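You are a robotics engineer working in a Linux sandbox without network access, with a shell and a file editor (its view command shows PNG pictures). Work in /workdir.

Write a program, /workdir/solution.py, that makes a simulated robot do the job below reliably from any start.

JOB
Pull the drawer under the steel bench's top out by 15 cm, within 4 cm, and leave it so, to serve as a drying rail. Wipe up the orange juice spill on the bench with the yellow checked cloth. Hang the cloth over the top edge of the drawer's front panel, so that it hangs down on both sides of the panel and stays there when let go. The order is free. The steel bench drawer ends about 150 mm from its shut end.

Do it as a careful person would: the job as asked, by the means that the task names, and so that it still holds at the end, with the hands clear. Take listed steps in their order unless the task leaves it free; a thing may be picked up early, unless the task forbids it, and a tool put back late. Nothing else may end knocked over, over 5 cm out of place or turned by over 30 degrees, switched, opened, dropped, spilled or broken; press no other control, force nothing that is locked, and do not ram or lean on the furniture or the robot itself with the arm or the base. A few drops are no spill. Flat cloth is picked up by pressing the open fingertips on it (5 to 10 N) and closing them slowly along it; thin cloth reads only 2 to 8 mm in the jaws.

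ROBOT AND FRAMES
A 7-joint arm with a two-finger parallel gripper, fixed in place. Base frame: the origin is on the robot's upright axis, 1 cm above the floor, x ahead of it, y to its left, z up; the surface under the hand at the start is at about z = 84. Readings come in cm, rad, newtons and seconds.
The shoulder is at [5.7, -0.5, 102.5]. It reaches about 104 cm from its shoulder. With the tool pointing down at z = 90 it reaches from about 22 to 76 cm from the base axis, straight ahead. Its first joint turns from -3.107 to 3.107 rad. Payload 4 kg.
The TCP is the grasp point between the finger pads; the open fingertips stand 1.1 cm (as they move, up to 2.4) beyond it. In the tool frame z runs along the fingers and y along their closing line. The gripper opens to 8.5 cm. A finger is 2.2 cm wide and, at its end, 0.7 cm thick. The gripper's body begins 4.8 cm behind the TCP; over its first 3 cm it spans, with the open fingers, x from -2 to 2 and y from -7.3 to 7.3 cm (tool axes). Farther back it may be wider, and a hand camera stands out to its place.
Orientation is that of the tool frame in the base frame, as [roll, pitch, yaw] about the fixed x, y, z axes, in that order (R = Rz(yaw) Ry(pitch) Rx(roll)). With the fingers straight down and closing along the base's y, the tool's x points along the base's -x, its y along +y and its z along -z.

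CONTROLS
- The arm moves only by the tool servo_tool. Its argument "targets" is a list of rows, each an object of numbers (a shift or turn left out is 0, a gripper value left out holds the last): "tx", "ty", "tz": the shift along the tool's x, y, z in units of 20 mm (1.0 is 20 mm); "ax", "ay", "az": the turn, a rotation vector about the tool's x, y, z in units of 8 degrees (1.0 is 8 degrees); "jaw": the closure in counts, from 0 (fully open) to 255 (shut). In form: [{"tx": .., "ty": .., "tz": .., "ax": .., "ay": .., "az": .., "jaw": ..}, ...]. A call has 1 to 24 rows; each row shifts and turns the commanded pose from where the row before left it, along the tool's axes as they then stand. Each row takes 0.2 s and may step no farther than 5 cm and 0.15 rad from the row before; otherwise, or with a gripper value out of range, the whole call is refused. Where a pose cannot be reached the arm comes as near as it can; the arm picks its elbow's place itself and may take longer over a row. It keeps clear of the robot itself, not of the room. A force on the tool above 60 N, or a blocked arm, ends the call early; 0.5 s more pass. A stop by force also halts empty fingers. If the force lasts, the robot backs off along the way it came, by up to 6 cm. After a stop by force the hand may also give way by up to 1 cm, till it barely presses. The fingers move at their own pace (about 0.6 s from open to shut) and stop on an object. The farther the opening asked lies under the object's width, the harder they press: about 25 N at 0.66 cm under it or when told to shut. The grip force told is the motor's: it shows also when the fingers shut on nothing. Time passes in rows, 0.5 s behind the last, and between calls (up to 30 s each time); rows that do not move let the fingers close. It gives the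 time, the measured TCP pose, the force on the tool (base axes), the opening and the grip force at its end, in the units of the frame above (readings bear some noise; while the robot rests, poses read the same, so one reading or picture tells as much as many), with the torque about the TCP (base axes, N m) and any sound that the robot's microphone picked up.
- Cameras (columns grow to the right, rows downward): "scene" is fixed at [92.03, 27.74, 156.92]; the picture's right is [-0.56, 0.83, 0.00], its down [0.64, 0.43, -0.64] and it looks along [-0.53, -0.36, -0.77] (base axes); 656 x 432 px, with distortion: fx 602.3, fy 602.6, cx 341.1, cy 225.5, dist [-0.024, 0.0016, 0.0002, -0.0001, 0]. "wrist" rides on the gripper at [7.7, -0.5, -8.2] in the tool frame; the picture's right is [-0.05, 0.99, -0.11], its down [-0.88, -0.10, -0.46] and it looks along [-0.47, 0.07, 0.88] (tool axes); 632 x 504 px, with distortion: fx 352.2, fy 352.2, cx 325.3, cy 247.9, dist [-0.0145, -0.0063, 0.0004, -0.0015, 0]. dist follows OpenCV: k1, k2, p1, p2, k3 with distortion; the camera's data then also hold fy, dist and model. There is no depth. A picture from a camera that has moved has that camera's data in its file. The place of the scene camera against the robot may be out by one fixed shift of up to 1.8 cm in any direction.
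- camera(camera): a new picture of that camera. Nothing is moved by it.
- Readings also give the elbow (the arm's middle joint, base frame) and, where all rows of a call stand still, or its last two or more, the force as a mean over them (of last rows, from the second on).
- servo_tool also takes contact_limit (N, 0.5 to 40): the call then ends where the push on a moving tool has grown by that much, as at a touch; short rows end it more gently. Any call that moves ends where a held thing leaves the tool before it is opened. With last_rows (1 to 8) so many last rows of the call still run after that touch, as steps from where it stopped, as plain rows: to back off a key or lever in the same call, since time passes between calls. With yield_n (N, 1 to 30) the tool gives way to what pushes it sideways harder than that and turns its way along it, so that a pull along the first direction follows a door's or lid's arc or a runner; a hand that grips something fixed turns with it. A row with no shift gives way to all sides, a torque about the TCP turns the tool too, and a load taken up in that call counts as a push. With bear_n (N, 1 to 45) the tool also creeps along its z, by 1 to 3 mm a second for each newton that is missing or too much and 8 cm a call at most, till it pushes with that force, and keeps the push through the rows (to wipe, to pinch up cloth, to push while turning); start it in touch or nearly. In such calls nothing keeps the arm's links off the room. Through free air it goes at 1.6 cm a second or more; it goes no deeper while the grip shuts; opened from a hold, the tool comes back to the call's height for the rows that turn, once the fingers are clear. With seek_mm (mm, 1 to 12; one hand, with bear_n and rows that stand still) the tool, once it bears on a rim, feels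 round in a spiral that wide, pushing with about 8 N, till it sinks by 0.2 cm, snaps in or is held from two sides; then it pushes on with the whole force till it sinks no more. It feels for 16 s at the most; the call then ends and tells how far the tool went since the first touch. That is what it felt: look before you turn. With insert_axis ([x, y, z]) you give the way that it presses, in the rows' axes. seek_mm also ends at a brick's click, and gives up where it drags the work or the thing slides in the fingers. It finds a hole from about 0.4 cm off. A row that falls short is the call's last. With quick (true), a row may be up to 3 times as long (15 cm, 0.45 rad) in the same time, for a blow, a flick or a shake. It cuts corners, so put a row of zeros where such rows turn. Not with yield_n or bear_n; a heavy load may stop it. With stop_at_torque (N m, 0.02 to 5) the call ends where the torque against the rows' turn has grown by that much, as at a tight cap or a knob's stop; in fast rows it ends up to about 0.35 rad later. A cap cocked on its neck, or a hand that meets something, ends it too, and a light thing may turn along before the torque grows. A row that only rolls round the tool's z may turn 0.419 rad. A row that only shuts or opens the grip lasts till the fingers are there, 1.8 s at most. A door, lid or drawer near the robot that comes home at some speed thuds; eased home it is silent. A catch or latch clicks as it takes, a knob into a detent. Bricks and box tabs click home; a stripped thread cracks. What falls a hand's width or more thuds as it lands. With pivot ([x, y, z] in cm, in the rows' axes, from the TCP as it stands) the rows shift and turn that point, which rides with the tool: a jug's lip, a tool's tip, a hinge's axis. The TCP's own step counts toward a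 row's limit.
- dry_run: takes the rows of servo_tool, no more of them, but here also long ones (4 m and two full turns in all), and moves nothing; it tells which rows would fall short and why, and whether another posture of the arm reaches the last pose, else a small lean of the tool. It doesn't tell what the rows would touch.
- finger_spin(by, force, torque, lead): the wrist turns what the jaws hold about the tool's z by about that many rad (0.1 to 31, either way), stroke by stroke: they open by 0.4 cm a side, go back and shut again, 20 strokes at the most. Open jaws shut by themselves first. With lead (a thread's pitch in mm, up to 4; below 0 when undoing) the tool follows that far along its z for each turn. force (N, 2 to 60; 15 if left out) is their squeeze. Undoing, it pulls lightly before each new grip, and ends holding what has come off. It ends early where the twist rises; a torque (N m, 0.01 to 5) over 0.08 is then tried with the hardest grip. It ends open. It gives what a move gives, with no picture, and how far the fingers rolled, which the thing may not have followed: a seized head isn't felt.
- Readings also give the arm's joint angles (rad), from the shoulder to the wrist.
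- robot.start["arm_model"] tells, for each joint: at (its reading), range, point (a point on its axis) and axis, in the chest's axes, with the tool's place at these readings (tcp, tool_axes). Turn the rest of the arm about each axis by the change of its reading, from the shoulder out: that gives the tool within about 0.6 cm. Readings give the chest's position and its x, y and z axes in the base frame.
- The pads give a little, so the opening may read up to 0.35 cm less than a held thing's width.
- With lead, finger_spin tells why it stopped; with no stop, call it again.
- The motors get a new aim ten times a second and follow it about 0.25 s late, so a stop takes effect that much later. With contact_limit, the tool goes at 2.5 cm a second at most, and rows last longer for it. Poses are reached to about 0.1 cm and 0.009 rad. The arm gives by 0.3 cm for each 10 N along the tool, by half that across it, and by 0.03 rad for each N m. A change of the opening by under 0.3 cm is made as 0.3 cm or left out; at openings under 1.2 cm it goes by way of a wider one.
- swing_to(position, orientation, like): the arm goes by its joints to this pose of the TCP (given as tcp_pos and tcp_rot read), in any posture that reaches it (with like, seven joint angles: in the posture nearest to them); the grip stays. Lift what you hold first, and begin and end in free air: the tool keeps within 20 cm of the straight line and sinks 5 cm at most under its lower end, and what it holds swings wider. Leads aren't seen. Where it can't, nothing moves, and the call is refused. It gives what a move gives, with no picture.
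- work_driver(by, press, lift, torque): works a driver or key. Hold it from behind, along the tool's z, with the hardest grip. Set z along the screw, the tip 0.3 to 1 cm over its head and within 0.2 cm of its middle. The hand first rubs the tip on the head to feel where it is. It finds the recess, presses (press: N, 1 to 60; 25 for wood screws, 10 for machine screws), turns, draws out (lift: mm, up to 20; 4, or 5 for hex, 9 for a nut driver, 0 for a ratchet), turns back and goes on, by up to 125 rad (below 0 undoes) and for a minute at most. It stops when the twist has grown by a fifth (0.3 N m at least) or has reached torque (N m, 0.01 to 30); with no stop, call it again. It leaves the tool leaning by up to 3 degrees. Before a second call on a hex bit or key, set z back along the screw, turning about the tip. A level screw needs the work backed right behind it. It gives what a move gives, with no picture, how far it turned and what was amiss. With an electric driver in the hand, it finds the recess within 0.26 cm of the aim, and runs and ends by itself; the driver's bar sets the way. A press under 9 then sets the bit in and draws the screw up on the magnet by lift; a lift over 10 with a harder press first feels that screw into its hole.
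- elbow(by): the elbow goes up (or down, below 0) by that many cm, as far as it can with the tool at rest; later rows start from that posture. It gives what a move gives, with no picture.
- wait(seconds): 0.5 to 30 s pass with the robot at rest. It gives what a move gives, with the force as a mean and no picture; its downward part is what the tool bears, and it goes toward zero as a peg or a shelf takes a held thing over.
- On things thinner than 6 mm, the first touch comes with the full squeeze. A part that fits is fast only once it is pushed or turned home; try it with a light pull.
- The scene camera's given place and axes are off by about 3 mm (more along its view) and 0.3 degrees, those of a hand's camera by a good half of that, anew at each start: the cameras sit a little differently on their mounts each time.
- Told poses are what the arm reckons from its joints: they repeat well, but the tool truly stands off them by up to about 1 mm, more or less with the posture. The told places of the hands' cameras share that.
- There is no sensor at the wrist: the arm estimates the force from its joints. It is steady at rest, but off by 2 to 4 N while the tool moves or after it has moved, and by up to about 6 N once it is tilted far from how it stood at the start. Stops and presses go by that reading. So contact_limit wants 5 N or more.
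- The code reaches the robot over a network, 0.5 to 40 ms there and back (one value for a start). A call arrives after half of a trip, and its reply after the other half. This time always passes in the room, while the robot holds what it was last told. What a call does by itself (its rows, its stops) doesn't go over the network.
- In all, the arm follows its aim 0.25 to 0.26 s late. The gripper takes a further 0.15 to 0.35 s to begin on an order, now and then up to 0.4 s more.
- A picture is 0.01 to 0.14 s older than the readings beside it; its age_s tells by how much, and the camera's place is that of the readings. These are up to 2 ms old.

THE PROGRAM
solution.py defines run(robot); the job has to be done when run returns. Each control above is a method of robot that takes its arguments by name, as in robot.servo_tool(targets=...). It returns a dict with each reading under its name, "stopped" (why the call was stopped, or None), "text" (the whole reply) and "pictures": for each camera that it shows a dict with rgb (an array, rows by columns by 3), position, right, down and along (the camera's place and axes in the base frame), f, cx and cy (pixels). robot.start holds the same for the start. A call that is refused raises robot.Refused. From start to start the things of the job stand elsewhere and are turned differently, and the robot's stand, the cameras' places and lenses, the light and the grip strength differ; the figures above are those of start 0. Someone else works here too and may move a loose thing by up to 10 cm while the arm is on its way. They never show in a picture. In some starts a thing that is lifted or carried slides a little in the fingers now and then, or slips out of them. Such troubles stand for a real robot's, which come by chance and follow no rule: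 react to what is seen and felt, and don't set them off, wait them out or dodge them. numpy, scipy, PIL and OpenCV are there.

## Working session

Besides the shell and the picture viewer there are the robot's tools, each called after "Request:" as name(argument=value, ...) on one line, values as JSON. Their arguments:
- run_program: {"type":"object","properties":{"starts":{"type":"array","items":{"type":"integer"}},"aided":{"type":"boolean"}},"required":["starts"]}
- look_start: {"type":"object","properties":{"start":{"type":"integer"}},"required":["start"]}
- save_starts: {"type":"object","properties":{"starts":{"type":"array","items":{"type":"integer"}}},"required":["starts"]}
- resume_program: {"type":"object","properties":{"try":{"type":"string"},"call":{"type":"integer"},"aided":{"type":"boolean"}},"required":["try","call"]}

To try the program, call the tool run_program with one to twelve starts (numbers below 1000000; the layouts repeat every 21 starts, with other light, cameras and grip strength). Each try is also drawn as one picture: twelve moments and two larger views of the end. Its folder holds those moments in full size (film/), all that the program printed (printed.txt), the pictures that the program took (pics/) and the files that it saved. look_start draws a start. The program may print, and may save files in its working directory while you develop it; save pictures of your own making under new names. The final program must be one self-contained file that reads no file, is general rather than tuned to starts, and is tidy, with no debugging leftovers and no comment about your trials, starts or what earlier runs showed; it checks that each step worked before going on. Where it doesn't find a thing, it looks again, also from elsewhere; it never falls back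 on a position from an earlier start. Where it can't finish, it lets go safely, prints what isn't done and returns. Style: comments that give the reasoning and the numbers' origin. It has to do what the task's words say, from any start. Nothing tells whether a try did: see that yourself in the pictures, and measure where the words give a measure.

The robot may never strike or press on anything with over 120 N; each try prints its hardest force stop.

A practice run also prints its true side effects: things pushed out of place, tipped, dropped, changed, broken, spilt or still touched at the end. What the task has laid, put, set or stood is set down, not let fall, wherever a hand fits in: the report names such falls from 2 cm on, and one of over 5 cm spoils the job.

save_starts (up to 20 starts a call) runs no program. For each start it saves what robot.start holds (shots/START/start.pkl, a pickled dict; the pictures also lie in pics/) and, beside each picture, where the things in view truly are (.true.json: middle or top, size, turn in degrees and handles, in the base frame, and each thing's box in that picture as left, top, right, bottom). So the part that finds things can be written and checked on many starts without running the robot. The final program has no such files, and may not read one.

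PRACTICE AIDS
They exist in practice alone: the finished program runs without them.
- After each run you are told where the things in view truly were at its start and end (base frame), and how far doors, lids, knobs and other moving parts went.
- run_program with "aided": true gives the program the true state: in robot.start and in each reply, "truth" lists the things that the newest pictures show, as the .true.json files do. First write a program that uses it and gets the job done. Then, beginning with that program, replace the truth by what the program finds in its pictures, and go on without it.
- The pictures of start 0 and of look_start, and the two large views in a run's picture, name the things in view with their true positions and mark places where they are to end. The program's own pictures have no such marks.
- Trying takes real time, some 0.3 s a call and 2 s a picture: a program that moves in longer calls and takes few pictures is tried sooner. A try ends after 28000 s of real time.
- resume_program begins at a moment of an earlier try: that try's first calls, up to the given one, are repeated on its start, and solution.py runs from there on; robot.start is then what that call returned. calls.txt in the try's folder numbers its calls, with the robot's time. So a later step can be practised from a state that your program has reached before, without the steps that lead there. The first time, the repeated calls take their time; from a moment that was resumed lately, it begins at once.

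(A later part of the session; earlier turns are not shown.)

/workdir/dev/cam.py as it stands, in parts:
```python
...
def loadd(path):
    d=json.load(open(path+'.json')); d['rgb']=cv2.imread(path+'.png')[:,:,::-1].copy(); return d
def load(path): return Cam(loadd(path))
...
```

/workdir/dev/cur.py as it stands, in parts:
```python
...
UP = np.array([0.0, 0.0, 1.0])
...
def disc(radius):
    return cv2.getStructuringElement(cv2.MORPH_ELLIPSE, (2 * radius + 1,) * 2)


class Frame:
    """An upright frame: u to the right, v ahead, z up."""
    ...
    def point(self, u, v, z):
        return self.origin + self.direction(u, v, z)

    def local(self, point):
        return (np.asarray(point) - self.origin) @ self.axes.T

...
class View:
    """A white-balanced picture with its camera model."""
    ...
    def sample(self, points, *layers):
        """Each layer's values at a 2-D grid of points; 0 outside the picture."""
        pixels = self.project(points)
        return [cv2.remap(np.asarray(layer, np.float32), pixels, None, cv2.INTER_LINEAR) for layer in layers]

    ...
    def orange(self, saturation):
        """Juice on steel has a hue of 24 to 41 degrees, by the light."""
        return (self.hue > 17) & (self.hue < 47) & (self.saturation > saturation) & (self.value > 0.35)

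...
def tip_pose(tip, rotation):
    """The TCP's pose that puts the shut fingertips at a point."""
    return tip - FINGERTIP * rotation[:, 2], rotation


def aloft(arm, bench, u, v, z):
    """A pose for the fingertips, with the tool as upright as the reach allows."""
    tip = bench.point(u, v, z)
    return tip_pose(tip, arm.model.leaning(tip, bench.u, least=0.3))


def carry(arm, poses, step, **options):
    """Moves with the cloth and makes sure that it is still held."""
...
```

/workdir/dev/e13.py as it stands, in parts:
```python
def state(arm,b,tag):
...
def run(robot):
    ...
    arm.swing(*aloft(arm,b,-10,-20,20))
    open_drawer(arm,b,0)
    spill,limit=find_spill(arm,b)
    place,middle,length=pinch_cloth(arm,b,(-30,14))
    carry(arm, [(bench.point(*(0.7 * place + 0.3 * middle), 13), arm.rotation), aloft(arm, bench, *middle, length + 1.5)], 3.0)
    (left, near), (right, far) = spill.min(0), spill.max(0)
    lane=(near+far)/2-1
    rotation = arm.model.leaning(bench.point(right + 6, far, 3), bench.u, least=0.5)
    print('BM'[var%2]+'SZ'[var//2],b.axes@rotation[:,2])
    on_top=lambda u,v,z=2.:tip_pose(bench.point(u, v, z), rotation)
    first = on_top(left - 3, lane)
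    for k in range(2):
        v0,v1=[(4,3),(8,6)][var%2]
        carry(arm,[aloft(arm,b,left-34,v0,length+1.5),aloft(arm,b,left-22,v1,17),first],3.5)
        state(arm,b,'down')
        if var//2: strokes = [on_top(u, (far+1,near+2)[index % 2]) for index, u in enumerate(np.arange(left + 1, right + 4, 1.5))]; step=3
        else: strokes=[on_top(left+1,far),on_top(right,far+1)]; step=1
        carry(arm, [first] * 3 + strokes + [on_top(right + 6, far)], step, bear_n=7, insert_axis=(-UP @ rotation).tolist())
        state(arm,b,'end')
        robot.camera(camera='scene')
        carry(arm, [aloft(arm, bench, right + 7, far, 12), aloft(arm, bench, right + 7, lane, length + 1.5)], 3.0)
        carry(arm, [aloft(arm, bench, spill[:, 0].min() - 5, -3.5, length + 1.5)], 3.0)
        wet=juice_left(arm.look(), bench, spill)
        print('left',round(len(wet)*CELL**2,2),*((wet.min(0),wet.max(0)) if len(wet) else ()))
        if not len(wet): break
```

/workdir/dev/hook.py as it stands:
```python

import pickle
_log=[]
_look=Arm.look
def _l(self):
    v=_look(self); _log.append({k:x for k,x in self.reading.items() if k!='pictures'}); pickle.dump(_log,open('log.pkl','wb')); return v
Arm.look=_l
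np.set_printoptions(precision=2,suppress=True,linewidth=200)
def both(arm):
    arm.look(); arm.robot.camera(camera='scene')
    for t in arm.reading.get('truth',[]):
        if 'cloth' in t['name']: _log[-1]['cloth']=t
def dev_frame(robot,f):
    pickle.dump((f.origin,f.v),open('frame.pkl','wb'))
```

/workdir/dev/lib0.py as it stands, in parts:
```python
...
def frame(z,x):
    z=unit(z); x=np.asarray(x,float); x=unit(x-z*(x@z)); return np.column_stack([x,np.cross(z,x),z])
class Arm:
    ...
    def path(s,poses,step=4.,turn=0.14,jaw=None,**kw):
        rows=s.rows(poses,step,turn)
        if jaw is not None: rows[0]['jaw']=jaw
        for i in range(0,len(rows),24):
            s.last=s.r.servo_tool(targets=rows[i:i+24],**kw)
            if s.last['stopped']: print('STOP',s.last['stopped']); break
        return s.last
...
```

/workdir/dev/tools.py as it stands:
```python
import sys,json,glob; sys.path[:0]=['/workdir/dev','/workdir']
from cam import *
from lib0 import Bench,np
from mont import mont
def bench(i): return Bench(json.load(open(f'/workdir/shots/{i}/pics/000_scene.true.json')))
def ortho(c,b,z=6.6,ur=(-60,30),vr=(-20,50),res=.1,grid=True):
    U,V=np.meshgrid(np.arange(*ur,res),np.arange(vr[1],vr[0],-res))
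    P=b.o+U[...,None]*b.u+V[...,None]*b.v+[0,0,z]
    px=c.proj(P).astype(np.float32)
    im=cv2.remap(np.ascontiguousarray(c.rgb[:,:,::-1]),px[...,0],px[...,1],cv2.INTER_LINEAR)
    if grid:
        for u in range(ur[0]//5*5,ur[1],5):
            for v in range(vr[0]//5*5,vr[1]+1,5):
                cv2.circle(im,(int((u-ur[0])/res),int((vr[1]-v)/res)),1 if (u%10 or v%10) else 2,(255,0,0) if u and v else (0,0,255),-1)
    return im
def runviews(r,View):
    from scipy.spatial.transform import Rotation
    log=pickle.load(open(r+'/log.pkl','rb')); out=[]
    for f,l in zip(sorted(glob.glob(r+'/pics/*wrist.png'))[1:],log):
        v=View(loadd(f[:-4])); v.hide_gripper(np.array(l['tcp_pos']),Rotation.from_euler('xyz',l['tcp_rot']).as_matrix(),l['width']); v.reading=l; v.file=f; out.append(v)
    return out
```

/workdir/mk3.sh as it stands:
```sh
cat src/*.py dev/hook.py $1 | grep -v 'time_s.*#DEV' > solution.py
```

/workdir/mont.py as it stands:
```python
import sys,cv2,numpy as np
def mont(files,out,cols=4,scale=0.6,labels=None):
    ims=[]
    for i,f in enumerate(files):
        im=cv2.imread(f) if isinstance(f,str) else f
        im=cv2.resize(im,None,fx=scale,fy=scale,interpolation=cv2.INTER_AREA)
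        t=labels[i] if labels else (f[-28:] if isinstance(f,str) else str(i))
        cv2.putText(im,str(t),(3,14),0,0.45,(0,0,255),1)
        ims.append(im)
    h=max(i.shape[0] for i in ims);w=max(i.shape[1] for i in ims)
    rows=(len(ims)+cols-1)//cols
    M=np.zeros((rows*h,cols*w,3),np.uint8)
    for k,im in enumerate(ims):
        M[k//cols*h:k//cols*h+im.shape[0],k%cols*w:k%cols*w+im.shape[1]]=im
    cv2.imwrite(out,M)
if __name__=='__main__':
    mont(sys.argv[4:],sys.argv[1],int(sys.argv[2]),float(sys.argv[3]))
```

Request:
run_program(starts=[1,22,18,39,43,64,85,81,14,19,0,5], aided=true)

```text
start 1: the program ran to its end; ended at 77 s after 35 calls; force stops 0; side effects: cloth is still touched; picture: runs/019_start1/film.png
truly, at the start (base frame, cm): steel bench drawer middle [56.1, -61.3, 71.4], slid to 0.0 (shut 0.0, open 60.5); cleaning cloth middle [49.5, -30.5, 85.8], its own corners [[32.8, -13.8, 85.3], [33.1, -46.2, 85.3], [65.4, -46.5, 85.8], [65.0, -14.3, 85.9]], 100% lying open
truly, at the end (base frame, cm): steel bench drawer middle [41.6, -61.6, 71.4], slid to 14.49 (shut 0.0, open 60.5); cleaning cloth middle [31.5, -47.6, 108.0], its own corners [[26.5, -49.8, 90.5], [30.9, -53.3, 109.1], [29.7, -55.0, 112.5], [29.3, -45.9, 92.2]], 12% lying open
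truly, parts that move: steel bench drawer slides from 0 (shut) to 605 (open) mm: 0 at the start, 0 to 144.9 on the way, 144.9 at the end; pump bottle of dish soap pump slides from 0 (shut) to 13 (open) mm: -0 at the start, -0 to -0 on the way, -0 at the end
out 14.2
cloth [-30.59  14.68] 1030 [-16.68  15.01] 35.2 0.02
MS [ 0.45  0.28 -0.85]
down mid [-22,9] [[-9,19,0],[-37,13,1],[-36,2,0],[-7,10,1]] cup [-5.5,21.7]
end mid [-4,16] [[9,21,0],[-18,21,1],[-18,10,1],[11,15,1]] cup [4.6,23.7]
left 0.0

start 22: the program ran to its end; ended at 72 s after 35 calls; force stops 0; side effects: cloth is still touched; picture: runs/019_start22/film.png
truly, at the start (base frame, cm): steel bench drawer middle [56.1, -61.3, 71.4], slid to 0.0 (shut 0.0, open 60.5); cleaning cloth middle [49.5, -30.5, 85.8], its own corners [[32.8, -13.8, 85.3], [33.1, -46.2, 85.3], [65.4, -46.5, 85.8], [65.0, -14.3, 85.9]], 100% lying open; used paper cup middle [57.1, -55.8, 88.5], turned -108.0 degrees; bread crumb middle [67.4, -29.7, 85.9], turned 82.0 degrees; pump bottle of dish soap pump middle [73.2, -37.0, 101.4], slid to -0.0 (shut 0.0, open 1.3); bread crumb middle [67.6, -20.5, 85.9], turned 49.0 degrees; pump bottle of dish soap middle [73.4, -38.0, 92.4], turned -81.0 degrees; bread crumb middle [71.3, -24.7, 85.8], turned -11.0 degrees; bread crumb middle [73.1, -30.7, 85.7], turned 62.0 degrees; lid middle [78.0, -26.7, 106.5], turned -90.0 degrees
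truly, at the end (base frame, cm): steel bench drawer middle [41.6, -61.6, 71.4], slid to 14.5 (shut 0.0, open 60.5); cleaning cloth middle [31.0, -47.2, 106.0], its own corners [[26.2, -43.3, 89.5], [29.0, -53.2, 108.4], [30.5, -52.8, 107.8], [24.7, -45.4, 89.5]], 13% lying open; used paper cup middle [57.1, -55.8, 88.5], turned -108.0 degrees
truly, parts that move: steel bench drawer slides from 0 (shut) to 605 (open) mm: 0 at the start, 0 to 145 on the way, 145 at the end; pump bottle of dish soap pump slides from 0 (shut) to 13 (open) mm: -0 at the start, -0 to -0 on the way, -0 at the end; cleaning pail handle turns from 93 (shut) to -93 (open) degrees: 93 at the start, 93 to 93 on the way, 93 at the end
out 14.7
cloth [-30.41  14.45] 991 [-16.98  13.48] 33.0 0.03
BS [ 0.44  0.27 -0.86]
down mid [-17,3] [[-9,12,1],[-31,-2,-5],[-25,-9,-12],[-6,10,1]] cup [-5.5,21.7]
end mid [-1,8] [[12,16,2],[-16,4,1],[-9,-5,-6],[12,15,1]] cup [-5.5,21.7]
left 0.0

start 18: the program ran to its end; ended at 74 s after 35 calls; force stops 0; side effects: cloth is still touched; picture: runs/019_start18/film.png
truly, at the start (base frame, cm): steel bench drawer middle [63.5, -55.9, 70.7], slid to 0.0 (shut 0.0, open 60.5); cleaning cloth middle [53.8, -25.9, 85.2], its own corners [[35.5, -11.0, 84.7], [39.1, -43.2, 84.7], [71.2, -40.2, 85.2], [67.5, -8.2, 85.4]], 100% lying open; used paper cup middle [65.5, -49.4, 87.8], turned -130.0 degrees
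truly, at the end (base frame, cm): steel bench drawer middle [48.6, -57.7, 70.7], slid to 14.98 (shut 0.0, open 60.5); cleaning cloth middle [37.5, -45.1, 106.2], its own corners [[31.9, -44.0, 89.1], [37.8, -50.7, 108.4], [39.7, -52.1, 109.0], [37.6, -45.4, 88.8]], 10% lying open
truly, parts that move: steel bench drawer slides from 0 (shut) to 605 (open) mm: 0 at the start, 0 to 149.8 on the way, 149.8 at the end; pump bottle of dish soap pump slides from 0 (shut) to 13 (open) mm: -0 at the start, -0 to -0 on the way, -0 at the end
out 14.8
cloth [-30.23  15.53] 977 [-16.95  14.15] 34.2 0.04
MS [ 0.46  0.3  -0.84]
down mid [-22,9] [[-36,16,1],[-36,2,0],[-14,5,0],[-7,12,2]] cup [-6.2,23.3]
end mid [-4,15] [[-17,26,1],[-19,9,0],[3,10,0],[11,17,2]] cup [-4.9,24.3]
left 0.0

start 39: the program ran to its end; ended at 72 s after 35 calls; force stops 0; side effects: cloth is still touched; picture: runs/019_start39/film.png
truly, at the start (base frame, cm): steel bench drawer middle [63.5, -55.9, 70.7], slid to 0.0 (shut 0.0, open 60.5); cleaning cloth middle [53.8, -25.9, 85.2], its own corners [[35.5, -11.0, 84.7], [39.1, -43.2, 84.7], [71.2, -40.2, 85.2], [67.5, -8.2, 85.4]], 100% lying open
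truly, at the end (base frame, cm): steel bench drawer middle [48.9, -57.6, 70.7], slid to 14.65 (shut 0.0, open 60.5); cleaning cloth middle [37.3, -45.1, 105.8], its own corners [[33.9, -45.6, 88.2], [37.8, -50.9, 106.7], [36.4, -53.2, 110.2], [38.4, -40.3, 89.5]], 12% lying open
truly, parts that move: steel bench drawer slides from 0 (shut) to 605 (open) mm: 0 at the start, 0 to 146.5 on the way, 146.5 at the end; cleaning pail handle turns from 93 (shut) to -93 (open) degrees: 93 at the start, 93 to 93 on the way, 93 at the end; pump bottle of dish soap pump slides from 0 (shut) to 13 (open) mm: -0 at the start, -0 to -0 on the way, -0 at the end
out 14.5
cloth [-30.61  14.72] 1008 [-16.89  14.81] 33.2 0.02
MZ [ 0.46  0.3  -0.84]
down mid [-22,10] [[-10,21,0],[-39,13,0],[-37,6,0],[-7,10,1]] cup [-6.2,23.3]
end mid [-4,14] [[8,26,0],[-21,14,0],[-18,7,0],[11,15,1]] cup [-3.3,28.1]
left 0.0

start 43: the program ran to its end; ended at 74 s after 35 calls; force stops 0; side effects: cloth is still touched; picture: runs/019_start43/film.png
truly, at the start (base frame, cm): steel bench drawer middle [56.1, -61.3, 71.4], slid to 0.0 (shut 0.0, open 60.5); cleaning cloth middle [49.5, -30.5, 85.8], its own corners [[32.8, -13.8, 85.3], [33.1, -46.2, 85.3], [65.4, -46.5, 85.8], [65.0, -14.3, 85.9]], 100% lying open; bread crumb middle [67.6, -20.5, 85.9], turned 49.0 degrees; bread crumb middle [67.4, -29.7, 85.9], turned 82.0 degrees; bread crumb middle [71.3, -24.7, 85.8], turned -11.0 degrees; bread crumb middle [72.3, -19.1, 85.9], turned 119.0 degrees; water bottle middle [78.0, -26.7, 96.2], turned -90.0 degrees; bread crumb middle [73.1, -30.7, 85.7], turned 62.0 degrees; pump bottle of dish soap middle [73.4, -38.0, 92.4], turned -81.0 degrees; used paper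 cup middle [57.1, -55.8, 88.5], turned -108.0 degrees; crumpled tissue middle [81.3, -20.1, 87.1]
truly, at the end (base frame, cm): steel bench drawer middle [40.8, -61.6, 71.4], slid to 15.3 (shut 0.0, open 60.5); cleaning cloth middle [30.8, -47.4, 106.8], its own corners [[26.7, -47.6, 89.4], [29.4, -53.6, 107.9], [29.9, -54.0, 109.5], [31.7, -45.4, 89.8]], 12% lying open
truly, parts that move: steel bench drawer slides from 0 (shut) to 605 (open) mm: 0 at the start, 0 to 153 on the way, 153 at the end; pump bottle of dish soap pump slides from 0 (shut) to 13 (open) mm: -0 at the start, -0 to -0 on the way, -0 at the end
out 14.8
cloth [-30.84  14.76] 991 [-17.27  14.46] 33.4 0.03
BS [ 0.44  0.27 -0.86]
down mid [-21,7] [[-34,12,0],[-35,0,0],[-9,6,1],[-7,13,3]] cup [-5.5,21.7]
end mid [-3,14] [[-17,20,0],[-18,9,0],[-5,4,0],[12,18,2]] cup [-0.5,24.0]
left 0.0

start 64: the program ran to its end; ended at 90 s after 44 calls; force stops 0; side effects: cloth is still touched; picture: runs/019_start64/film.png
truly, at the start (base frame, cm): steel bench drawer middle [56.1, -61.3, 71.4], slid to 0.0 (shut 0.0, open 60.5); cleaning cloth middle [49.5, -30.5, 85.8], its own corners [[32.8, -13.8, 85.3], [33.1, -46.2, 85.3], [65.4, -46.5, 85.8], [65.0, -14.3, 85.9]], 100% lying open; used paper cup middle [57.1, -55.8, 88.5], turned -108.0 degrees; pump bottle of dish soap pump middle [73.2, -37.0, 101.4], slid to -0.0 (shut 0.0, open 1.3); bread crumb middle [67.4, -29.7, 85.9], turned 82.0 degrees
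truly, at the end (base frame, cm): steel bench drawer middle [41.2, -61.6, 71.4], slid to 14.86 (shut 0.0, open 60.5); cleaning cloth middle [30.8, -47.5, 106.6], its own corners [[28.2, -47.7, 88.9], [29.4, -53.1, 107.5], [29.4, -54.2, 109.4], [33.8, -45.4, 90.2]], 11% lying open; used paper cup middle [59.3, -57.8, 88.5], turned -75.0 degrees
truly, parts that move: steel bench drawer slides from 0 (shut) to 605 (open) mm: 0 at the start, 0 to 148.6 on the way, 148.6 at the end; pump bottle of dish soap pump slides from 0 (shut) to 13 (open) mm: -0 at the start, -0 to -0 on the way, -0 at the end
out 14.7
cloth [-30.36  14.84] 984 [-16.89  14.63] 33.3 0.01
MS [ 0.44  0.27 -0.86]
down mid [-21,6] [[-10,15,0],[-39,6,1],[-27,-4,-8],[-7,11,3]] cup [-5.5,21.7]
end mid [-3,11] [[9,20,0],[-21,14,1],[-9,-4,-2],[12,17,2]] cup [-4.0,23.4]
left 1.72 [-5.2 18.8] [-2.8 19.8]
down mid [-22,6] [[-21,14,1],[-40,5,1],[-30,-4,-6],[-7,11,2]] cup [-4.0,23.5]
end mid [-4,11] [[-8,21,0],[-21,12,1],[-11,-4,0],[12,16,2]] cup [-4.0,23.5]
left 2.16 [-5.  19.2] [-2.6 20.2]

start 85: the program ran to its end; ended at 69 s after 35 calls; force stops 0; side effects: cloth is still touched; picture: runs/019_start85/film.png
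truly, at the start (base frame, cm): steel bench drawer middle [56.1, -61.3, 71.4], slid to 0.0 (shut 0.0, open 60.5); cleaning cloth middle [49.5, -30.5, 85.8], its own corners [[32.8, -13.8, 85.3], [33.1, -46.2, 85.3], [65.4, -46.5, 85.8], [65.0, -14.3, 85.9]], 100% lying open
truly, at the end (base frame, cm): steel bench drawer middle [41.2, -61.6, 71.4], slid to 14.88 (shut 0.0, open 60.5); cleaning cloth middle [31.0, -47.8, 106.3], its own corners [[29.2, -47.5, 89.0], [30.2, -53.0, 108.6], [29.5, -54.5, 108.4], [28.2, -42.6, 89.6]], 13% lying open
truly, parts that move: steel bench drawer slides from 0 (shut) to 605 (open) mm: 0 at the start, 0 to 148.8 on the way, 148.8 at the end; cleaning pail handle turns from 93 (shut) to -93 (open) degrees: 93 at the start, 93 to 93 on the way, 93 at the end; pump bottle of dish soap pump slides from 0 (shut) to 13 (open) mm: -0 at the start, -0 to -0 on the way, -0 at the end
out 14.8
cloth [-30.1   15.24] 967 [-16.83  13.86] 33.2 0.02
MZ [ 0.45  0.28 -0.85]
down mid [-22,9] [[-9,17,2],[-41,9,1],[-36,2,1],[-13,5,1]] cup [-5.5,21.7]
end mid [-4,16] [[8,25,1],[-23,16,1],[-18,9,1],[12,16,2]] cup [-4.0,27.6]
left 0.0

start 81: the program ran to its end; ended at 74 s after 35 calls; force stops 0; side effects: cloth is still touched; picture: runs/019_start81/film.png
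truly, at the start (base frame, cm): steel bench drawer middle [63.5, -55.9, 70.7], slid to 0.0 (shut 0.0, open 60.5); cleaning cloth middle [53.8, -25.9, 85.2], its own corners [[35.5, -11.0, 84.7], [39.1, -43.2, 84.7], [71.2, -40.2, 85.2], [67.5, -8.2, 85.4]], 100% lying open
truly, at the end (base frame, cm): steel bench drawer middle [48.6, -57.7, 70.7], slid to 14.97 (shut 0.0, open 60.5); cleaning cloth middle [37.5, -45.1, 106.6], its own corners [[32.3, -43.6, 89.3], [36.6, -48.8, 108.5], [35.5, -51.3, 110.7], [37.5, -42.7, 89.6]], 11% lying open
truly, parts that move: steel bench drawer slides from 0 (shut) to 605 (open) mm: 0 at the start, 0 to 149.7 on the way, 149.7 at the end; cleaning pail handle turns from 93 (shut) to -93 (open) degrees: 93 at the start, 93 to 93 on the way, 93 at the end; pump bottle of dish soap pump slides from 0 (shut) to 13 (open) mm: -0 at the start, -0 to -0 on the way, -0 at the end
out 15.2
cloth [-30.05  13.87] 996 [-16.49  14.41] 35.1 0.04
MZ [ 0.46  0.29 -0.84]
down mid [-23,9] [[-7,12,1],[-39,12,1],[-39,-1,0],[-8,9,1]] cup [-6.2,23.3]
end mid [-4,13] [[12,17,1],[-21,17,1],[-19,1,0],[11,15,1]] cup [-6.2,23.3]
left 0.0

start 14: the program ran to its end; ended at 93 s after 44 calls; force stops 0; side effects: cloth is still touched; picture: runs/019_start14/film.png
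truly, at the start (base frame, cm): steel bench drawer middle [86.7, -6.8, 70.7], slid to 0.0 (shut 0.0, open 60.5); cleaning cloth middle [60.5, 10.7, 85.1], its own corners [[36.9, 10.9, 84.6], [59.6, -12.0, 84.6], [83.0, 10.3, 85.1], [60.3, 33.0, 85.3]], 100% lying open; bread crumb middle [69.7, 29.0, 85.1], turned -11.0 degrees; bread crumb middle [71.9, 26.0, 85.2], turned 116.0 degrees; bread crumb middle [75.8, 28.1, 85.1], turned 75.0 degrees; lid middle [79.9, 34.3, 105.8], turned -69.0 degrees; water bottle middle [79.9, 34.3, 95.5], turned -69.0 degrees; used paper cup middle [82.9, 2.7, 87.8], turned -79.0 degrees
truly, at the end (base frame, cm): steel bench drawer middle [76.5, -17.0, 70.7], slid to 14.48 (shut 0.0, open 60.5); cleaning cloth middle [58.8, -14.6, 106.7], its own corners [[53.2, -16.9, 89.7], [62.5, -19.7, 108.8], [63.3, -18.8, 108.2], [54.4, -15.6, 90.1]], 13% lying open
truly, parts that move: steel bench drawer slides from 0 (shut) to 605 (open) mm: 0 at the start, 0 to 144.8 on the way, 144.8 at the end; pump bottle of dish soap pump slides from 0 (shut) to 13 (open) mm: -0 at the start, -0 to -0 on the way, -0 at the end
out 14.3
cloth [-30.49  14.14] 986 [-17.03  13.54] 34.1 0.02
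BS [ 0.47  0.31 -0.83]
down mid [-18,3] [[-10,12,1],[-28,-4,-6],[-23,-10,-8],[-7,12,2]] cup [-9.4,24.5]
end mid [0,7] [[2,16,1],[-11,-2,1],[-5,-6,-5],[12,16,1]] cup [-9.4,24.5]
left 0.2 [ 3.8 11.6] [ 4.2 12. ]
down mid [-18,2] [[-21,11,1],[-28,-3,-6],[-23,-9,-8],[-7,11,2]] cup [-9.4,24.5]
end mid [1,6] [[-3,15,1],[-10,-3,0],[-2,-6,-7],[12,16,2]]
left 0.0

start 19: the program ran to its end; ended at 91 s after 44 calls; force stops 0; side effects: cloth is still touched; picture: runs/019_start19/film.png
truly, at the start (base frame, cm): steel bench drawer middle [70.6, 49.2, 71.6], slid to 0.0 (shut 0.0, open 60.5); cleaning cloth middle [39.3, 45.2, 86.1], its own corners [[21.3, 30.0, 85.5], [53.6, 27.5, 85.6], [56.6, 59.7, 86.1], [24.5, 62.1, 86.3]], 100% lying open
truly, at the end (base frame, cm): steel bench drawer middle [69.6, 34.4, 71.6], slid to 14.85 (shut 0.0, open 60.5); cleaning cloth middle [56.3, 25.4, 106.7], its own corners [[57.8, 21.1, 89.2], [60.8, 23.8, 108.9], [61.7, 23.4, 110.2], [56.5, 26.6, 89.6]], 11% lying open
truly, parts that move: steel bench drawer slides from 0 (shut) to 605 (open) mm: 0 at the start, 0 to 148.5 on the way, 148.5 at the end; cleaning pail handle turns from 93 (shut) to -93 (open) degrees: 93 at the start, 93 to 93 on the way, 93 at the end; pump bottle of dish soap pump slides from 0 (shut) to 13 (open) mm: -0 at the start, -0 to -0 on the way, -0 at the end
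out 14.9
cloth [-30.54  14.63] 1015 [-16.77  14.14] 33.9 0.05
BS [ 0.46  0.32 -0.83]
down mid [-19,6] [[-26,13,1],[-34,0,0],[-13,-1,-1],[-8,14,1]] cup [-4.0,29.7]
end mid [-2,12] [[-3,23,0],[-18,11,1],[-5,-2,-6],[12,15,1]] cup [-4.0,29.7]
left 1.8 [ 0.4 10.6] [ 4.8 13.6]
down mid [-18,3] [[-11,13,1],[-32,-2,-8],[-24,-9,-8],[-7,11,3]] cup [-4.0,29.7]
end mid [-1,9] [[-3,18,0],[-17,2,0],[-8,-4,-4],[12,16,2]]
left 0.0

start 0: the program ran to its end; ended at 74 s after 35 calls; force stops 0; side effects: cloth is still touched; picture: runs/019_start0/film.png
truly, at the start (base frame, cm): steel bench drawer middle [81.3, 1.1, 69.9], slid to 0.0 (shut 0.0, open 60.5); cleaning cloth middle [53.3, 15.6, 84.3], its own corners [[29.8, 13.3, 83.8], [55.0, -7.1, 83.8], [75.8, 17.6, 84.3], [50.7, 37.9, 84.6]], 100% lying open; bread crumb middle [58.5, 35.4, 84.4], turned 150.0 degrees; bread crumb middle [57.3, 41.1, 84.4], turned 90.0 degrees; bread crumb middle [64.4, 37.6, 84.3], turned 77.0 degrees; used paper cup middle [84.0, 7.6, 87.0], turned -67.0 degrees; pump bottle of dish soap middle [80.1, 31.1, 90.9], turned -42.0 degrees
truly, at the end (base frame, cm): steel bench drawer middle [71.8, -10.9, 69.9], slid to 15.29 (shut 0.0, open 60.5); cleaning cloth middle [55.7, -9.3, 104.7], its own corners [[53.4, -11.4, 87.6], [59.3, -14.2, 107.1], [60.0, -14.5, 106.7], [54.5, -5.2, 87.4]], 11% lying open
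truly, parts that move: steel bench drawer slides from 0 (shut) to 605 (open) mm: 0 at the start, 0 to 152.9 on the way, 152.9 at the end
out 15.7
cloth [-30.21  14.84] 978 [-16.8   13.45] 33.7 0.03
MS [ 0.41  0.26 -0.88]
down mid [-21,10] [[-32,18,1],[-36,8,3],[-14,2,0],[-7,13,1]] cup [-1.9,27.4]
end mid [-3,16] [[-13,24,1],[-18,15,3],[2,8,0],[11,18,1]]
left 0.0

start 5: the program ran to its end; ended at 78 s after 35 calls; force stops 0; side effects: cloth is still touched; picture: runs/019_start5/film.png
truly, at the start (base frame, cm): steel bench drawer middle [73.7, 49.5, 70.3], slid to 0.0 (shut 0.0, open 60.5); cleaning cloth middle [42.2, 47.1, 84.8], its own corners [[23.5, 32.8, 84.3], [55.5, 28.7, 84.3], [60.2, 60.7, 84.8], [28.3, 64.6, 85.8]], 100% lying open
truly, at the end (base frame, cm): steel bench drawer middle [71.8, 34.3, 70.3], slid to 15.31 (shut 0.0, open 60.5); cleaning cloth middle [57.5, 26.3, 107.0], its own corners [[58.2, 24.2, 88.9], [61.5, 24.2, 107.4], [65.9, 23.9, 111.4], [52.4, 28.6, 90.6]], 16% lying open
truly, parts that move: steel bench drawer slides from 0 (shut) to 605 (open) mm: 0 at the start, 0 to 153.1 on the way, 153.1 at the end; cleaning pail handle turns from 93 (shut) to -93 (open) degrees: 93 at the start, 93 to 93 on the way, 93 at the end; pump bottle of dish soap pump slides from 0 (shut) to 13 (open) mm: -0 at the start, -0 to -0 on the way, -0 at the end
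out 15.1
cloth [-30.37  15.47] 977 [-17.1  15. ] 34.2 0.01
BS [ 0.5   0.38 -0.78]
down mid [-19,5] [[-12,19,0],[-36,-1,0],[-23,-8,-7],[-7,12,3]] cup [-8.0,34.9]
end mid [-2,11] [[8,25,0],[-20,10,1],[-8,-5,-2],[12,17,2]] cup [-8.0,34.9]
left 0.0
```

```bash
cd /workdir && python3 - <<'E'
s=open('dev/e13.py').read()
a=s.index("    print('BM'"); z=s.index("        state(arm,b,'end')")
s=s[:a]+'''    print('PQ'[var%2])
    on_top=lambda u,v,z=2.:tip_pose(bench.point(u, v, z), rotation)
    first = on_top(left - 1, near+1)
    for k in range(2):
        u0,v0,u1,v1=[(-10,-4,-8,-3),(-18,-1,-14,-1)][var%2]
        carry(arm,[aloft(arm,b,left+u0,v0,length+1.5),aloft(arm,b,left+u1,v1,19),first],3.0)
        state(arm,b,'down')
        strokes=[on_top(left+1,far+.5),on_top(right+2,far+1),on_top(right+5,far-2),on_top(right+5,near-1)]; step=1.5
        carry(arm, [first] * 3 + strokes, step, bear_n=7, insert_axis=(-UP @ rotation).tolist())
'''+s[z:]
s=s.replace("aloft(arm, bench, right + 7, far, 12), aloft(arm, bench, right + 7, lane, length + 1.5)","aloft(arm, bench, right + 7, near, 12), aloft(arm, bench, right + 5, near, length + 1.5)")
open('dev/e14.py','w').write(s)
E
sh mk3.sh dev/e14.py; python3 mont.py m1.png 4 0.6 $(ls runs/019_start64/pics/*.png | tail -8)
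```

```text
(no output)
```

View /workdir/m1.png

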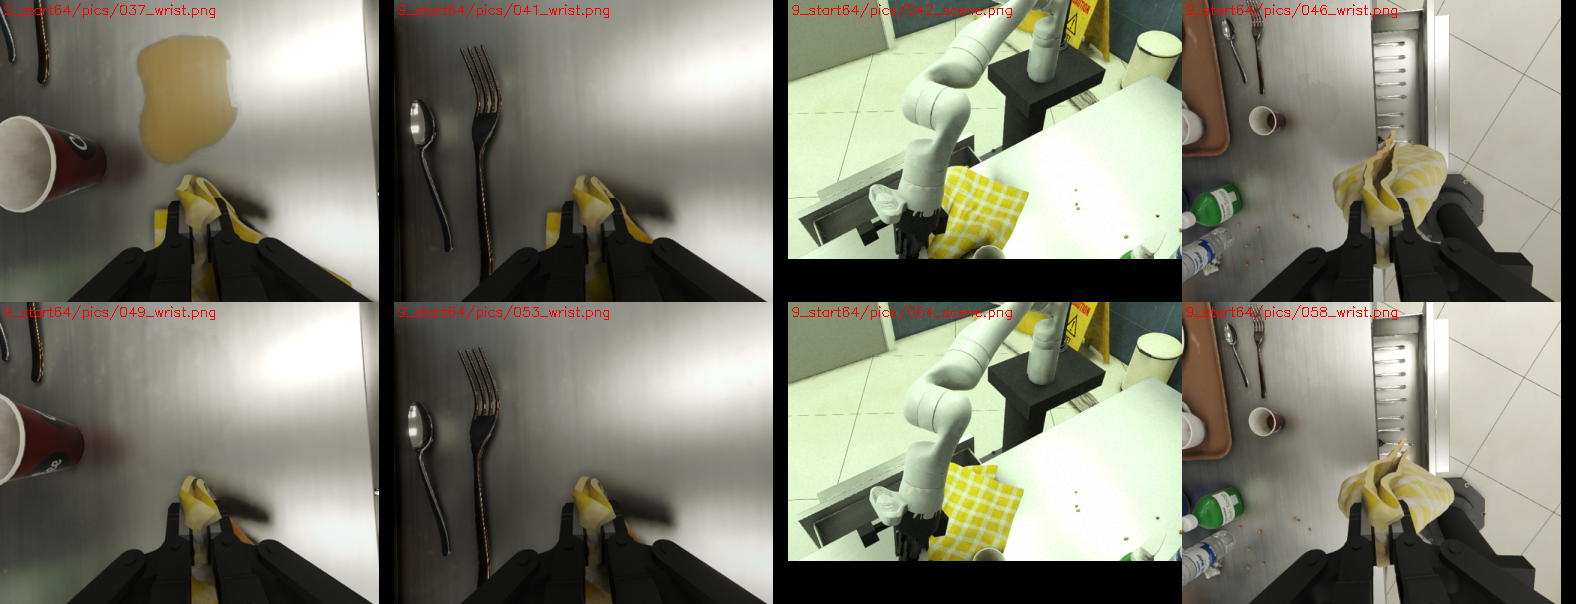

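Request:
run_program(starts=[1,18,39,64,85,81,19,5,106,102], aided=true)

```text
start 1: the program ran to its end; ended at 90 s after 44 calls; force stops 0; side effects: cloth is still touched; picture: runs/020_start1/film.png
truly, at the start (base frame, cm): steel bench drawer middle [56.1, -61.3, 71.4], slid to 0.0 (shut 0.0, open 60.5); cleaning cloth middle [49.5, -30.5, 85.8], its own corners [[32.8, -13.8, 85.3], [33.1, -46.2, 85.3], [65.4, -46.5, 85.8], [65.0, -14.3, 85.9]], 100% lying open
truly, at the end (base frame, cm): steel bench drawer middle [41.6, -61.6, 71.4], slid to 14.48 (shut 0.0, open 60.5); cleaning cloth middle [32.6, -49.4, 107.3], its own corners [[32.3, -52.7, 89.8], [29.8, -52.9, 108.9], [28.7, -54.5, 111.0], [35.5, -46.2, 90.4]], 9% lying open
truly, parts that move: steel bench drawer slides from 0 (shut) to 605 (open) mm: 0 at the start, 0 to 144.8 on the way, 144.8 at the end; pump bottle of dish soap pump slides from 0 (shut) to 13 (open) mm: -0 at the start, -0 to -0 on the way, -0 at the end
out 14.2
cloth [-30.6   14.67] 1029 [-16.74  14.41] 34.9 0.02
Q
down mid [-16,2] [[-9,13,0],[-25,-2,-3],[-22,-9,-7],[-5,9,2]] cup [-5.5,21.7]
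end mid [0,2] [[8,12,0],[-11,0,-6],[-4,-5,-11],[11,7,2]] cup [-3.8,22.9]
left 2.88 [-9.6  8.6] [ 4.6 14.8]
down mid [-16,1] [[-10,10,2],[-25,-2,-10],[-21,-10,-6],[-5,8,2]] cup [-3.8,22.9]
end mid [1,2] [[11,8,2],[-10,0,-11],[-6,-2,-5],[11,7,1]] cup [-3.8,22.9]
left 9.48 [-9.6  4.8] [-7.6 11.8]

start 18: the program ran to its end; ended at 72 s after 34 calls; force stops 0; side effects: cloth is still touched; picture: runs/020_start18/film.png
truly, at the start (base frame, cm): steel bench drawer middle [63.5, -55.9, 70.7], slid to 0.0 (shut 0.0, open 60.5); cleaning cloth middle [53.8, -25.9, 85.2], its own corners [[35.5, -11.0, 84.7], [39.1, -43.2, 84.7], [71.2, -40.2, 85.2], [67.5, -8.2, 85.4]], 100% lying open; used paper cup middle [65.5, -49.4, 87.8], turned -130.0 degrees
truly, at the end (base frame, cm): steel bench drawer middle [48.6, -57.7, 70.7], slid to 15.0 (shut 0.0, open 60.5); cleaning cloth middle [37.7, -45.0, 106.0], its own corners [[33.5, -48.6, 87.8], [37.6, -51.7, 107.2], [38.7, -52.4, 110.3], [36.8, -43.0, 89.7]], 10% lying open; used paper cup middle [65.5, -49.4, 87.8], turned -130.0 degrees
truly, parts that move: steel bench drawer slides from 0 (shut) to 605 (open) mm: 0 at the start, 0 to 150 on the way, 150 at the end; pump bottle of dish soap pump slides from 0 (shut) to 13 (open) mm: -0 at the start, -0 to -0 on the way, -0 at the end
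out 14.8
cloth [-30.19  15.52] 974 [-16.9  15.2] 33.7 0.04
Q
down mid [-13,1] [[-6,11,1],[-24,-3,-11],[-23,-9,-8],[-3,1,0]] cup [-6.2,23.3]
end mid [2,1] [[10,9,1],[-11,-2,-8],[-10,-2,-8],[12,7,0]] cup [-6.2,23.3]
left 0.0

start 39: the program ran to its end; ended at 85 s after 42 calls; force stops 0; side effects: cloth is still touched; picture: runs/020_start39/film.png
truly, at the start (base frame, cm): steel bench drawer middle [63.5, -55.9, 70.7], slid to 0.0 (shut 0.0, open 60.5); cleaning cloth middle [53.8, -25.9, 85.2], its own corners [[35.5, -11.0, 84.7], [39.1, -43.2, 84.7], [71.2, -40.2, 85.2], [67.5, -8.2, 85.4]], 100% lying open
truly, at the end (base frame, cm): steel bench drawer middle [49.0, -57.6, 70.7], slid to 14.62 (shut 0.0, open 60.5); cleaning cloth middle [37.6, -45.0, 105.5], its own corners [[31.8, -44.0, 87.9], [37.8, -50.6, 106.6], [37.8, -51.7, 108.9], [36.4, -46.1, 88.8]], 10% lying open; used paper cup middle [65.5, -49.4, 87.8], turned -130.0 degrees; bread crumb middle [52.6, -26.8, 85.2], turned 42.0 degrees
truly, parts that move: steel bench drawer slides from 0 (shut) to 605 (open) mm: 0 at the start, 0 to 146.2 on the way, 146.2 at the end; cleaning pail handle turns from 93 (shut) to -93 (open) degrees: 93 at the start, 93 to 93 on the way, 93 at the end; pump bottle of dish soap pump slides from 0 (shut) to 13 (open) mm: -0 at the start, -0 to -0 on the way, -0 at the end
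out 14.5
cloth [-30.64  14.76] 1011 [-16.88  14.56] 33.2 0.02
Q
down mid [-16,2] [[-4,11,1],[-28,-1,-7],[-25,-9,-10],[-4,8,1]] cup [-6.2,23.3]
end mid [-1,2] [[11,9,1],[-16,-2,-3],[-15,-3,-4],[11,5,1]] cup [-6.2,23.3]
left 0.92 [ 5.2 16.6] [ 6.4 17.6]
down mid [-16,2] [[-8,11,1],[-28,-2,-7],[-24,-10,-11],[-5,10,1]] cup [-6.2,23.3]
end mid [0,2] [[0,9,0],[-10,-2,-9],[-4,-5,-15],[11,8,1]] cup [-6.2,23.3]
left 0.0

start 64: the program ran to its end; ended at 87 s after 44 calls; force stops 0; side effects: cloth is still touched; picture: runs/020_start64/film.png
truly, at the start (base frame, cm): steel bench drawer middle [56.1, -61.3, 71.4], slid to 0.0 (shut 0.0, open 60.5); cleaning cloth middle [49.5, -30.5, 85.8], its own corners [[32.8, -13.8, 85.3], [33.1, -46.2, 85.3], [65.4, -46.5, 85.8], [65.0, -14.3, 85.9]], 100% lying open; used paper cup middle [57.1, -55.8, 88.5], turned -108.0 degrees; pump bottle of dish soap pump middle [73.2, -37.0, 101.4], slid to -0.0 (shut 0.0, open 1.3); bread crumb middle [67.4, -29.7, 85.9], turned 82.0 degrees
truly, at the end (base frame, cm): steel bench drawer middle [41.2, -61.6, 71.4], slid to 14.87 (shut 0.0, open 60.5); cleaning cloth middle [30.6, -47.1, 107.0], its own corners [[25.7, -43.5, 90.1], [29.5, -53.4, 108.8], [30.4, -53.6, 109.2], [25.8, -47.8, 90.3]], 12% lying open; used paper cup middle [57.1, -55.8, 88.5], turned -108.0 degrees
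truly, parts that move: steel bench drawer slides from 0 (shut) to 605 (open) mm: 0 at the start, 0 to 148.7 on the way, 148.7 at the end; pump bottle of dish soap pump slides from 0 (shut) to 13 (open) mm: -0 at the start, -0 to -0 on the way, -0 at the end
out 14.8
cloth [-30.39  14.83] 984 [-16.94  14.03] 33.5 0.02
P
down mid [-12,1] [[-6,12,1],[-21,-4,-10],[-16,-6,-7],[-4,9,1]] cup [-5.5,21.7]
end mid [2,1] [[10,10,0],[-8,-3,-12],[-6,-5,-12],[11,6,0]] cup [-5.5,21.7]
left 2.48 [-5.6 12.2] [ 3. 17.]
down mid [-11,1] [[-12,9,3],[-18,-6,-13],[-8,-6,-18],[-5,10,2]] cup [-5.5,21.7]
end mid [2,1] [[4,8,3],[-7,-3,-12],[4,-4,-12],[11,9,1]] cup [-5.5,21.7]
left 2.52 [-7.  16.6] [-4.8 18. ]

start 85: the program ran to its end; ended at 67 s after 35 calls; force stops 0; side effects: cloth is still touched; picture: runs/020_start85/film.png
truly, at the start (base frame, cm): steel bench drawer middle [56.1, -61.3, 71.4], slid to 0.0 (shut 0.0, open 60.5); cleaning cloth middle [49.5, -30.5, 85.8], its own corners [[32.8, -13.8, 85.3], [33.1, -46.2, 85.3], [65.4, -46.5, 85.8], [65.0, -14.3, 85.9]], 100% lying open
truly, at the end (base frame, cm): steel bench drawer middle [41.1, -61.6, 71.4], slid to 14.99 (shut 0.0, open 60.5); cleaning cloth middle [30.4, -47.5, 106.5], its own corners [[25.8, -43.2, 89.8], [30.2, -53.7, 108.6], [30.7, -54.0, 108.0], [27.2, -49.8, 89.5]], 12% lying open; used paper cup middle [58.7, -56.5, 88.5], turned -95.0 degrees
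truly, parts that move: steel bench drawer slides from 0 (shut) to 605 (open) mm: 0 at the start, 0 to 149.9 on the way, 149.9 at the end; cleaning pail handle turns from 93 (shut) to -93 (open) degrees: 93 at the start, 93 to 93 on the way, 93 at the end; pump bottle of dish soap pump slides from 0 (shut) to 13 (open) mm: -0 at the start, -0 to -0 on the way, -0 at the end
out 14.9
cloth [-30.08  15.22] 965 [-16.85  13.83] 32.9 0.02
Q
down mid [-16,2] [[-7,14,1],[-29,-2,-7],[-25,-10,-12],[-4,7,1]] cup [-5.5,21.7]
end mid [2,2] [[9,12,1],[-9,-2,-11],[-2,-4,-18],[12,5,1]] cup [-4.8,23.3]
left 0.0

start 81: the program ran to its end; ended at 73 s after 35 calls; force stops 0; side effects: cloth is still touched; picture: runs/020_start81/film.png
truly, at the start (base frame, cm): steel bench drawer middle [63.5, -55.9, 70.7], slid to 0.0 (shut 0.0, open 60.5); cleaning cloth middle [53.8, -25.9, 85.2], its own corners [[35.5, -11.0, 84.7], [39.1, -43.2, 84.7], [71.2, -40.2, 85.2], [67.5, -8.2, 85.4]], 100% lying open
truly, at the end (base frame, cm): steel bench drawer middle [48.7, -57.7, 70.7], slid to 14.91 (shut 0.0, open 60.5); cleaning cloth middle [37.9, -45.6, 106.3], its own corners [[34.2, -49.0, 89.4], [37.4, -51.5, 109.4], [38.6, -53.0, 108.9], [41.0, -43.5, 88.6]], 10% lying open
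truly, parts that move: steel bench drawer slides from 0 (shut) to 605 (open) mm: 0 at the start, 0 to 149.1 on the way, 149.1 at the end; cleaning pail handle turns from 93 (shut) to -93 (open) degrees: 93 at the start, 93 to 93 on the way, 93 at the end; pump bottle of dish soap pump slides from 0 (shut) to 13 (open) mm: -0 at the start, -0 to -0 on the way, -0 at the end
out 15.1
cloth [-30.09  13.92] 1000 [-16.6   13.29] 34.5 0.06
P
down mid [-11,1] [[-5,9,2],[-10,10,1],[-20,-5,-12],[-5,-5,-13]] cup [-6.2,23.3]
end mid [2,1] [[7,9,1],[-10,-1,-10],[-9,-3,-10],[11,7,1]] cup [-6.2,23.3]
left 0.0

start 19: the program ran to its end; ended at 90 s after 44 calls; force stops 0; side effects: cloth is still touched; picture: runs/020_start19/film.png
truly, at the start (base frame, cm): steel bench drawer middle [70.6, 49.2, 71.6], slid to 0.0 (shut 0.0, open 60.5); cleaning cloth middle [39.3, 45.2, 86.1], its own corners [[21.3, 30.0, 85.5], [53.6, 27.5, 85.6], [56.6, 59.7, 86.1], [24.5, 62.1, 86.3]], 100% lying open
truly, at the end (base frame, cm): steel bench drawer middle [69.6, 34.4, 71.6], slid to 14.84 (shut 0.0, open 60.5); cleaning cloth middle [54.8, 24.5, 106.8], its own corners [[53.4, 18.1, 89.6], [61.0, 22.2, 109.2], [61.9, 22.8, 109.7], [54.8, 22.4, 89.9]], 12% lying open
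truly, parts that move: steel bench drawer slides from 0 (shut) to 605 (open) mm: 0 at the start, 0 to 148.4 on the way, 148.4 at the end; cleaning pail handle turns from 93 (shut) to -93 (open) degrees: 93 at the start, 93 to 93 on the way, 93 at the end; pump bottle of dish soap pump slides from 0 (shut) to 13 (open) mm: -0 at the start, -0 to -0 on the way, -0 at the end
out 14.9
cloth [-30.53  14.68] 1014 [-16.74  14.2 ] 33.5 0.04
P
down mid [-11,1] [[-9,10,2],[-17,-6,-13],[-12,-8,-14],[-4,10,2]] cup [-4.0,29.7]
end mid [2,1] [[11,8,2],[-6,-1,-12],[-3,-6,-14],[11,7,1]] cup [-4.0,29.7]
left 8.48 [-2.4 12.8] [ 4.8 15.4]
down mid [-11,1] [[-9,10,2],[-17,-5,-13],[-11,-7,-15],[-4,9,2]] cup [-4.0,29.7]
end mid [2,1] [[11,8,2],[-7,0,-12],[-4,-5,-12],[11,7,1]] cup [-4.0,29.7]
left 0.0

start 5: the program ran to its end; ended at 79 s after 35 calls; force stops 0; side effects: cloth is still touched; picture: runs/020_start5/film.png
truly, at the start (base frame, cm): steel bench drawer middle [73.7, 49.5, 70.3], slid to 0.0 (shut 0.0, open 60.5); cleaning cloth middle [42.2, 47.1, 84.8], its own corners [[23.5, 32.8, 84.3], [55.5, 28.7, 84.3], [60.2, 60.7, 84.8], [28.3, 64.6, 85.8]], 100% lying open
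truly, at the end (base frame, cm): steel bench drawer middle [71.8, 34.4, 70.3], slid to 15.24 (shut 0.0, open 60.5); cleaning cloth middle [56.3, 26.3, 107.0], its own corners [[57.0, 25.0, 88.8], [61.1, 23.5, 107.4], [64.7, 24.2, 110.6], [49.5, 29.4, 91.3]], 18% lying open
truly, parts that move: steel bench drawer slides from 0 (shut) to 605 (open) mm: 0 at the start, 0 to 152.4 on the way, 152.4 at the end; cleaning pail handle turns from 93 (shut) to -93 (open) degrees: 93 at the start, 93 to 93 on the way, 93 at the end; pump bottle of dish soap pump slides from 0 (shut) to 13 (open) mm: -0 at the start, -0 to -0 on the way, -0 at the end
out 15.0
cloth [-30.36  15.47] 978 [-17.1  15. ] 34.1 0.02
P
down mid [-11,2] [[-5,10,2],[-20,3,0],[-20,-6,-11],[-5,-5,-15]] cup [-8.0,34.9]
end mid [2,2] [[11,8,2],[-14,0,-8],[-14,0,-8],[8,-1,-2]] cup [-8.0,34.9]
left 0.0

start 106: the program ran to its end; ended at 90 s after 44 calls; force stops 0; side effects: cloth is still touched; picture: runs/020_start106/film.png
truly, at the start (base frame, cm): steel bench drawer middle [56.1, -61.3, 71.4], slid to 0.0 (shut 0.0, open 60.5); cleaning cloth middle [49.5, -30.5, 85.8], its own corners [[32.8, -13.8, 85.3], [33.1, -46.2, 85.3], [65.4, -46.5, 85.8], [65.0, -14.3, 85.9]], 100% lying open
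truly, at the end (base frame, cm): steel bench drawer middle [41.3, -61.6, 71.4], slid to 14.84 (shut 0.0, open 60.5); cleaning cloth middle [31.3, -47.6, 107.6], its own corners [[28.1, -46.4, 89.9], [30.2, -51.9, 109.3], [30.2, -52.7, 109.9], [29.9, -51.0, 91.0]], 10% lying open; used paper cup middle [57.4, -56.0, 88.5], turned -103.0 degrees
truly, parts that move: steel bench drawer slides from 0 (shut) to 605 (open) mm: 0 at the start, 0 to 148.4 on the way, 148.4 at the end; cleaning pail handle turns from 93 (shut) to -93 (open) degrees: 93 at the start, 93 to 93 on the way, 93 at the end; pump bottle of dish soap pump slides from 0 (shut) to 13 (open) mm: -0 at the start, -0 to -0 on the way, -0 at the end
out 14.9
cloth [-30.32  14.14] 1001 [-16.74  14.22] 34.4 0.03
P
down mid [-14,1] [[-6,11,1],[-24,-2,-8],[-22,-10,-12],[-4,7,2]] cup [-5.5,21.7]
end mid [4,1] [[11,9,1],[-7,-2,-15],[-4,-4,-15],[12,6,2]] cup [-5.5,21.7]
left 13.32 [-7.6  5.8] [ 5.  19.4]
down mid [-11,1] [[-7,11,1],[-20,-3,-14],[-14,-5,-14],[-5,10,1]] cup [-5.5,21.7]
end mid [2,1] [[8,9,1],[-10,-2,-11],[1,-5,-14],[11,7,1]] cup [-5.3,22.0]
left 3.92 [-7.4 17.2] [-4.8 19.8]

start 102: the program ran to its end; ended at 73 s after 35 calls; force stops 0; side effects: cloth is still touched; picture: runs/020_start102/film.png
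truly, at the start (base frame, cm): steel bench drawer middle [63.5, -55.9, 70.7], slid to 0.0 (shut 0.0, open 60.5); cleaning cloth middle [53.8, -25.9, 85.2], its own corners [[35.5, -11.0, 84.7], [39.1, -43.2, 84.7], [71.2, -40.2, 85.2], [67.5, -8.2, 85.4]], 100% lying open
truly, at the end (base frame, cm): steel bench drawer middle [48.6, -57.7, 70.7], slid to 15.0 (shut 0.0, open 60.5); cleaning cloth middle [36.7, -44.5, 106.1], its own corners [[29.4, -49.5, 89.3], [37.1, -51.3, 107.7], [36.9, -52.6, 108.5], [35.6, -35.2, 90.3]], 14% lying open; used paper cup middle [66.5, -49.8, 87.8], turned -115.0 degrees
truly, parts that move: steel bench drawer slides from 0 (shut) to 605 (open) mm: 0 at the start, 0 to 150 on the way, 150 at the end; cleaning pail handle turns from 93 (shut) to -93 (open) degrees: 93 at the start, 93 to 93 on the way, 93 at the end; pump bottle of dish soap pump slides from 0 (shut) to 13 (open) mm: -0 at the start, -0 to -0 on the way, -0 at the end
out 15.2
cloth [-30.27  14.29] 988 [-16.88  13.97] 33.0 0.03
P
down mid [-13,1] [[-8,15,1],[-24,-8,-8],[-13,-10,-15],[-4,12,0]] cup [-6.2,23.3]
end mid [2,1] [[8,13,1],[-11,-2,-10],[-1,-5,-16],[12,10,0]] cup [-5.7,24.3]
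left 0.0
```

```bash
cd /workdir && cat > dev/resid.py <<'E'
import sys; sys.path.insert(0,'dev')
from tools import *
from cur import *
ims=[];L=[]
for run in sys.argv[1:]:
  for r in sorted(glob.glob(f'runs/{run}*')):
    s=int(r.split('start')[1]); T=Frame(*pickle.load(open(r+'/frame.pkl','rb')))
    F=[f for f in sorted(glob.glob(r+'/pics/*wrist.json')) if 'true' not in f]
    F=[f for f in F if np.linalg.norm(T.local(json.load(open(f))['position'])-(-7,-6,49))<5]
    for f in F:
        w=View(loadd(f[:-5]))
        g=T.point(np.arange(-14,14,.1)[None],np.arange(26,2,-.1)[:,None],0)
        im=(np.dstack(w.sample(g,*w.rgb.transpose(2,0,1)[::-1]))*1.3).clip(0,1)
        im=np.ascontiguousarray((im*255).astype(np.uint8))
        m=w.sample(g,w.orange(0.11))[0]>.5
        cv2.drawContours(im,cv2.findContours(cv2.dilate(m.astype(np.uint8),disc(3)),cv2.RETR_LIST,1)[0],-1,(255,0,0),1)
        ims.append(im);L.append(f'{s} {f[-14:-11]}')
mont(ims,'m1.png',5,1,L)
E
python3 dev/resid.py 020
```

```text
(no output)
```

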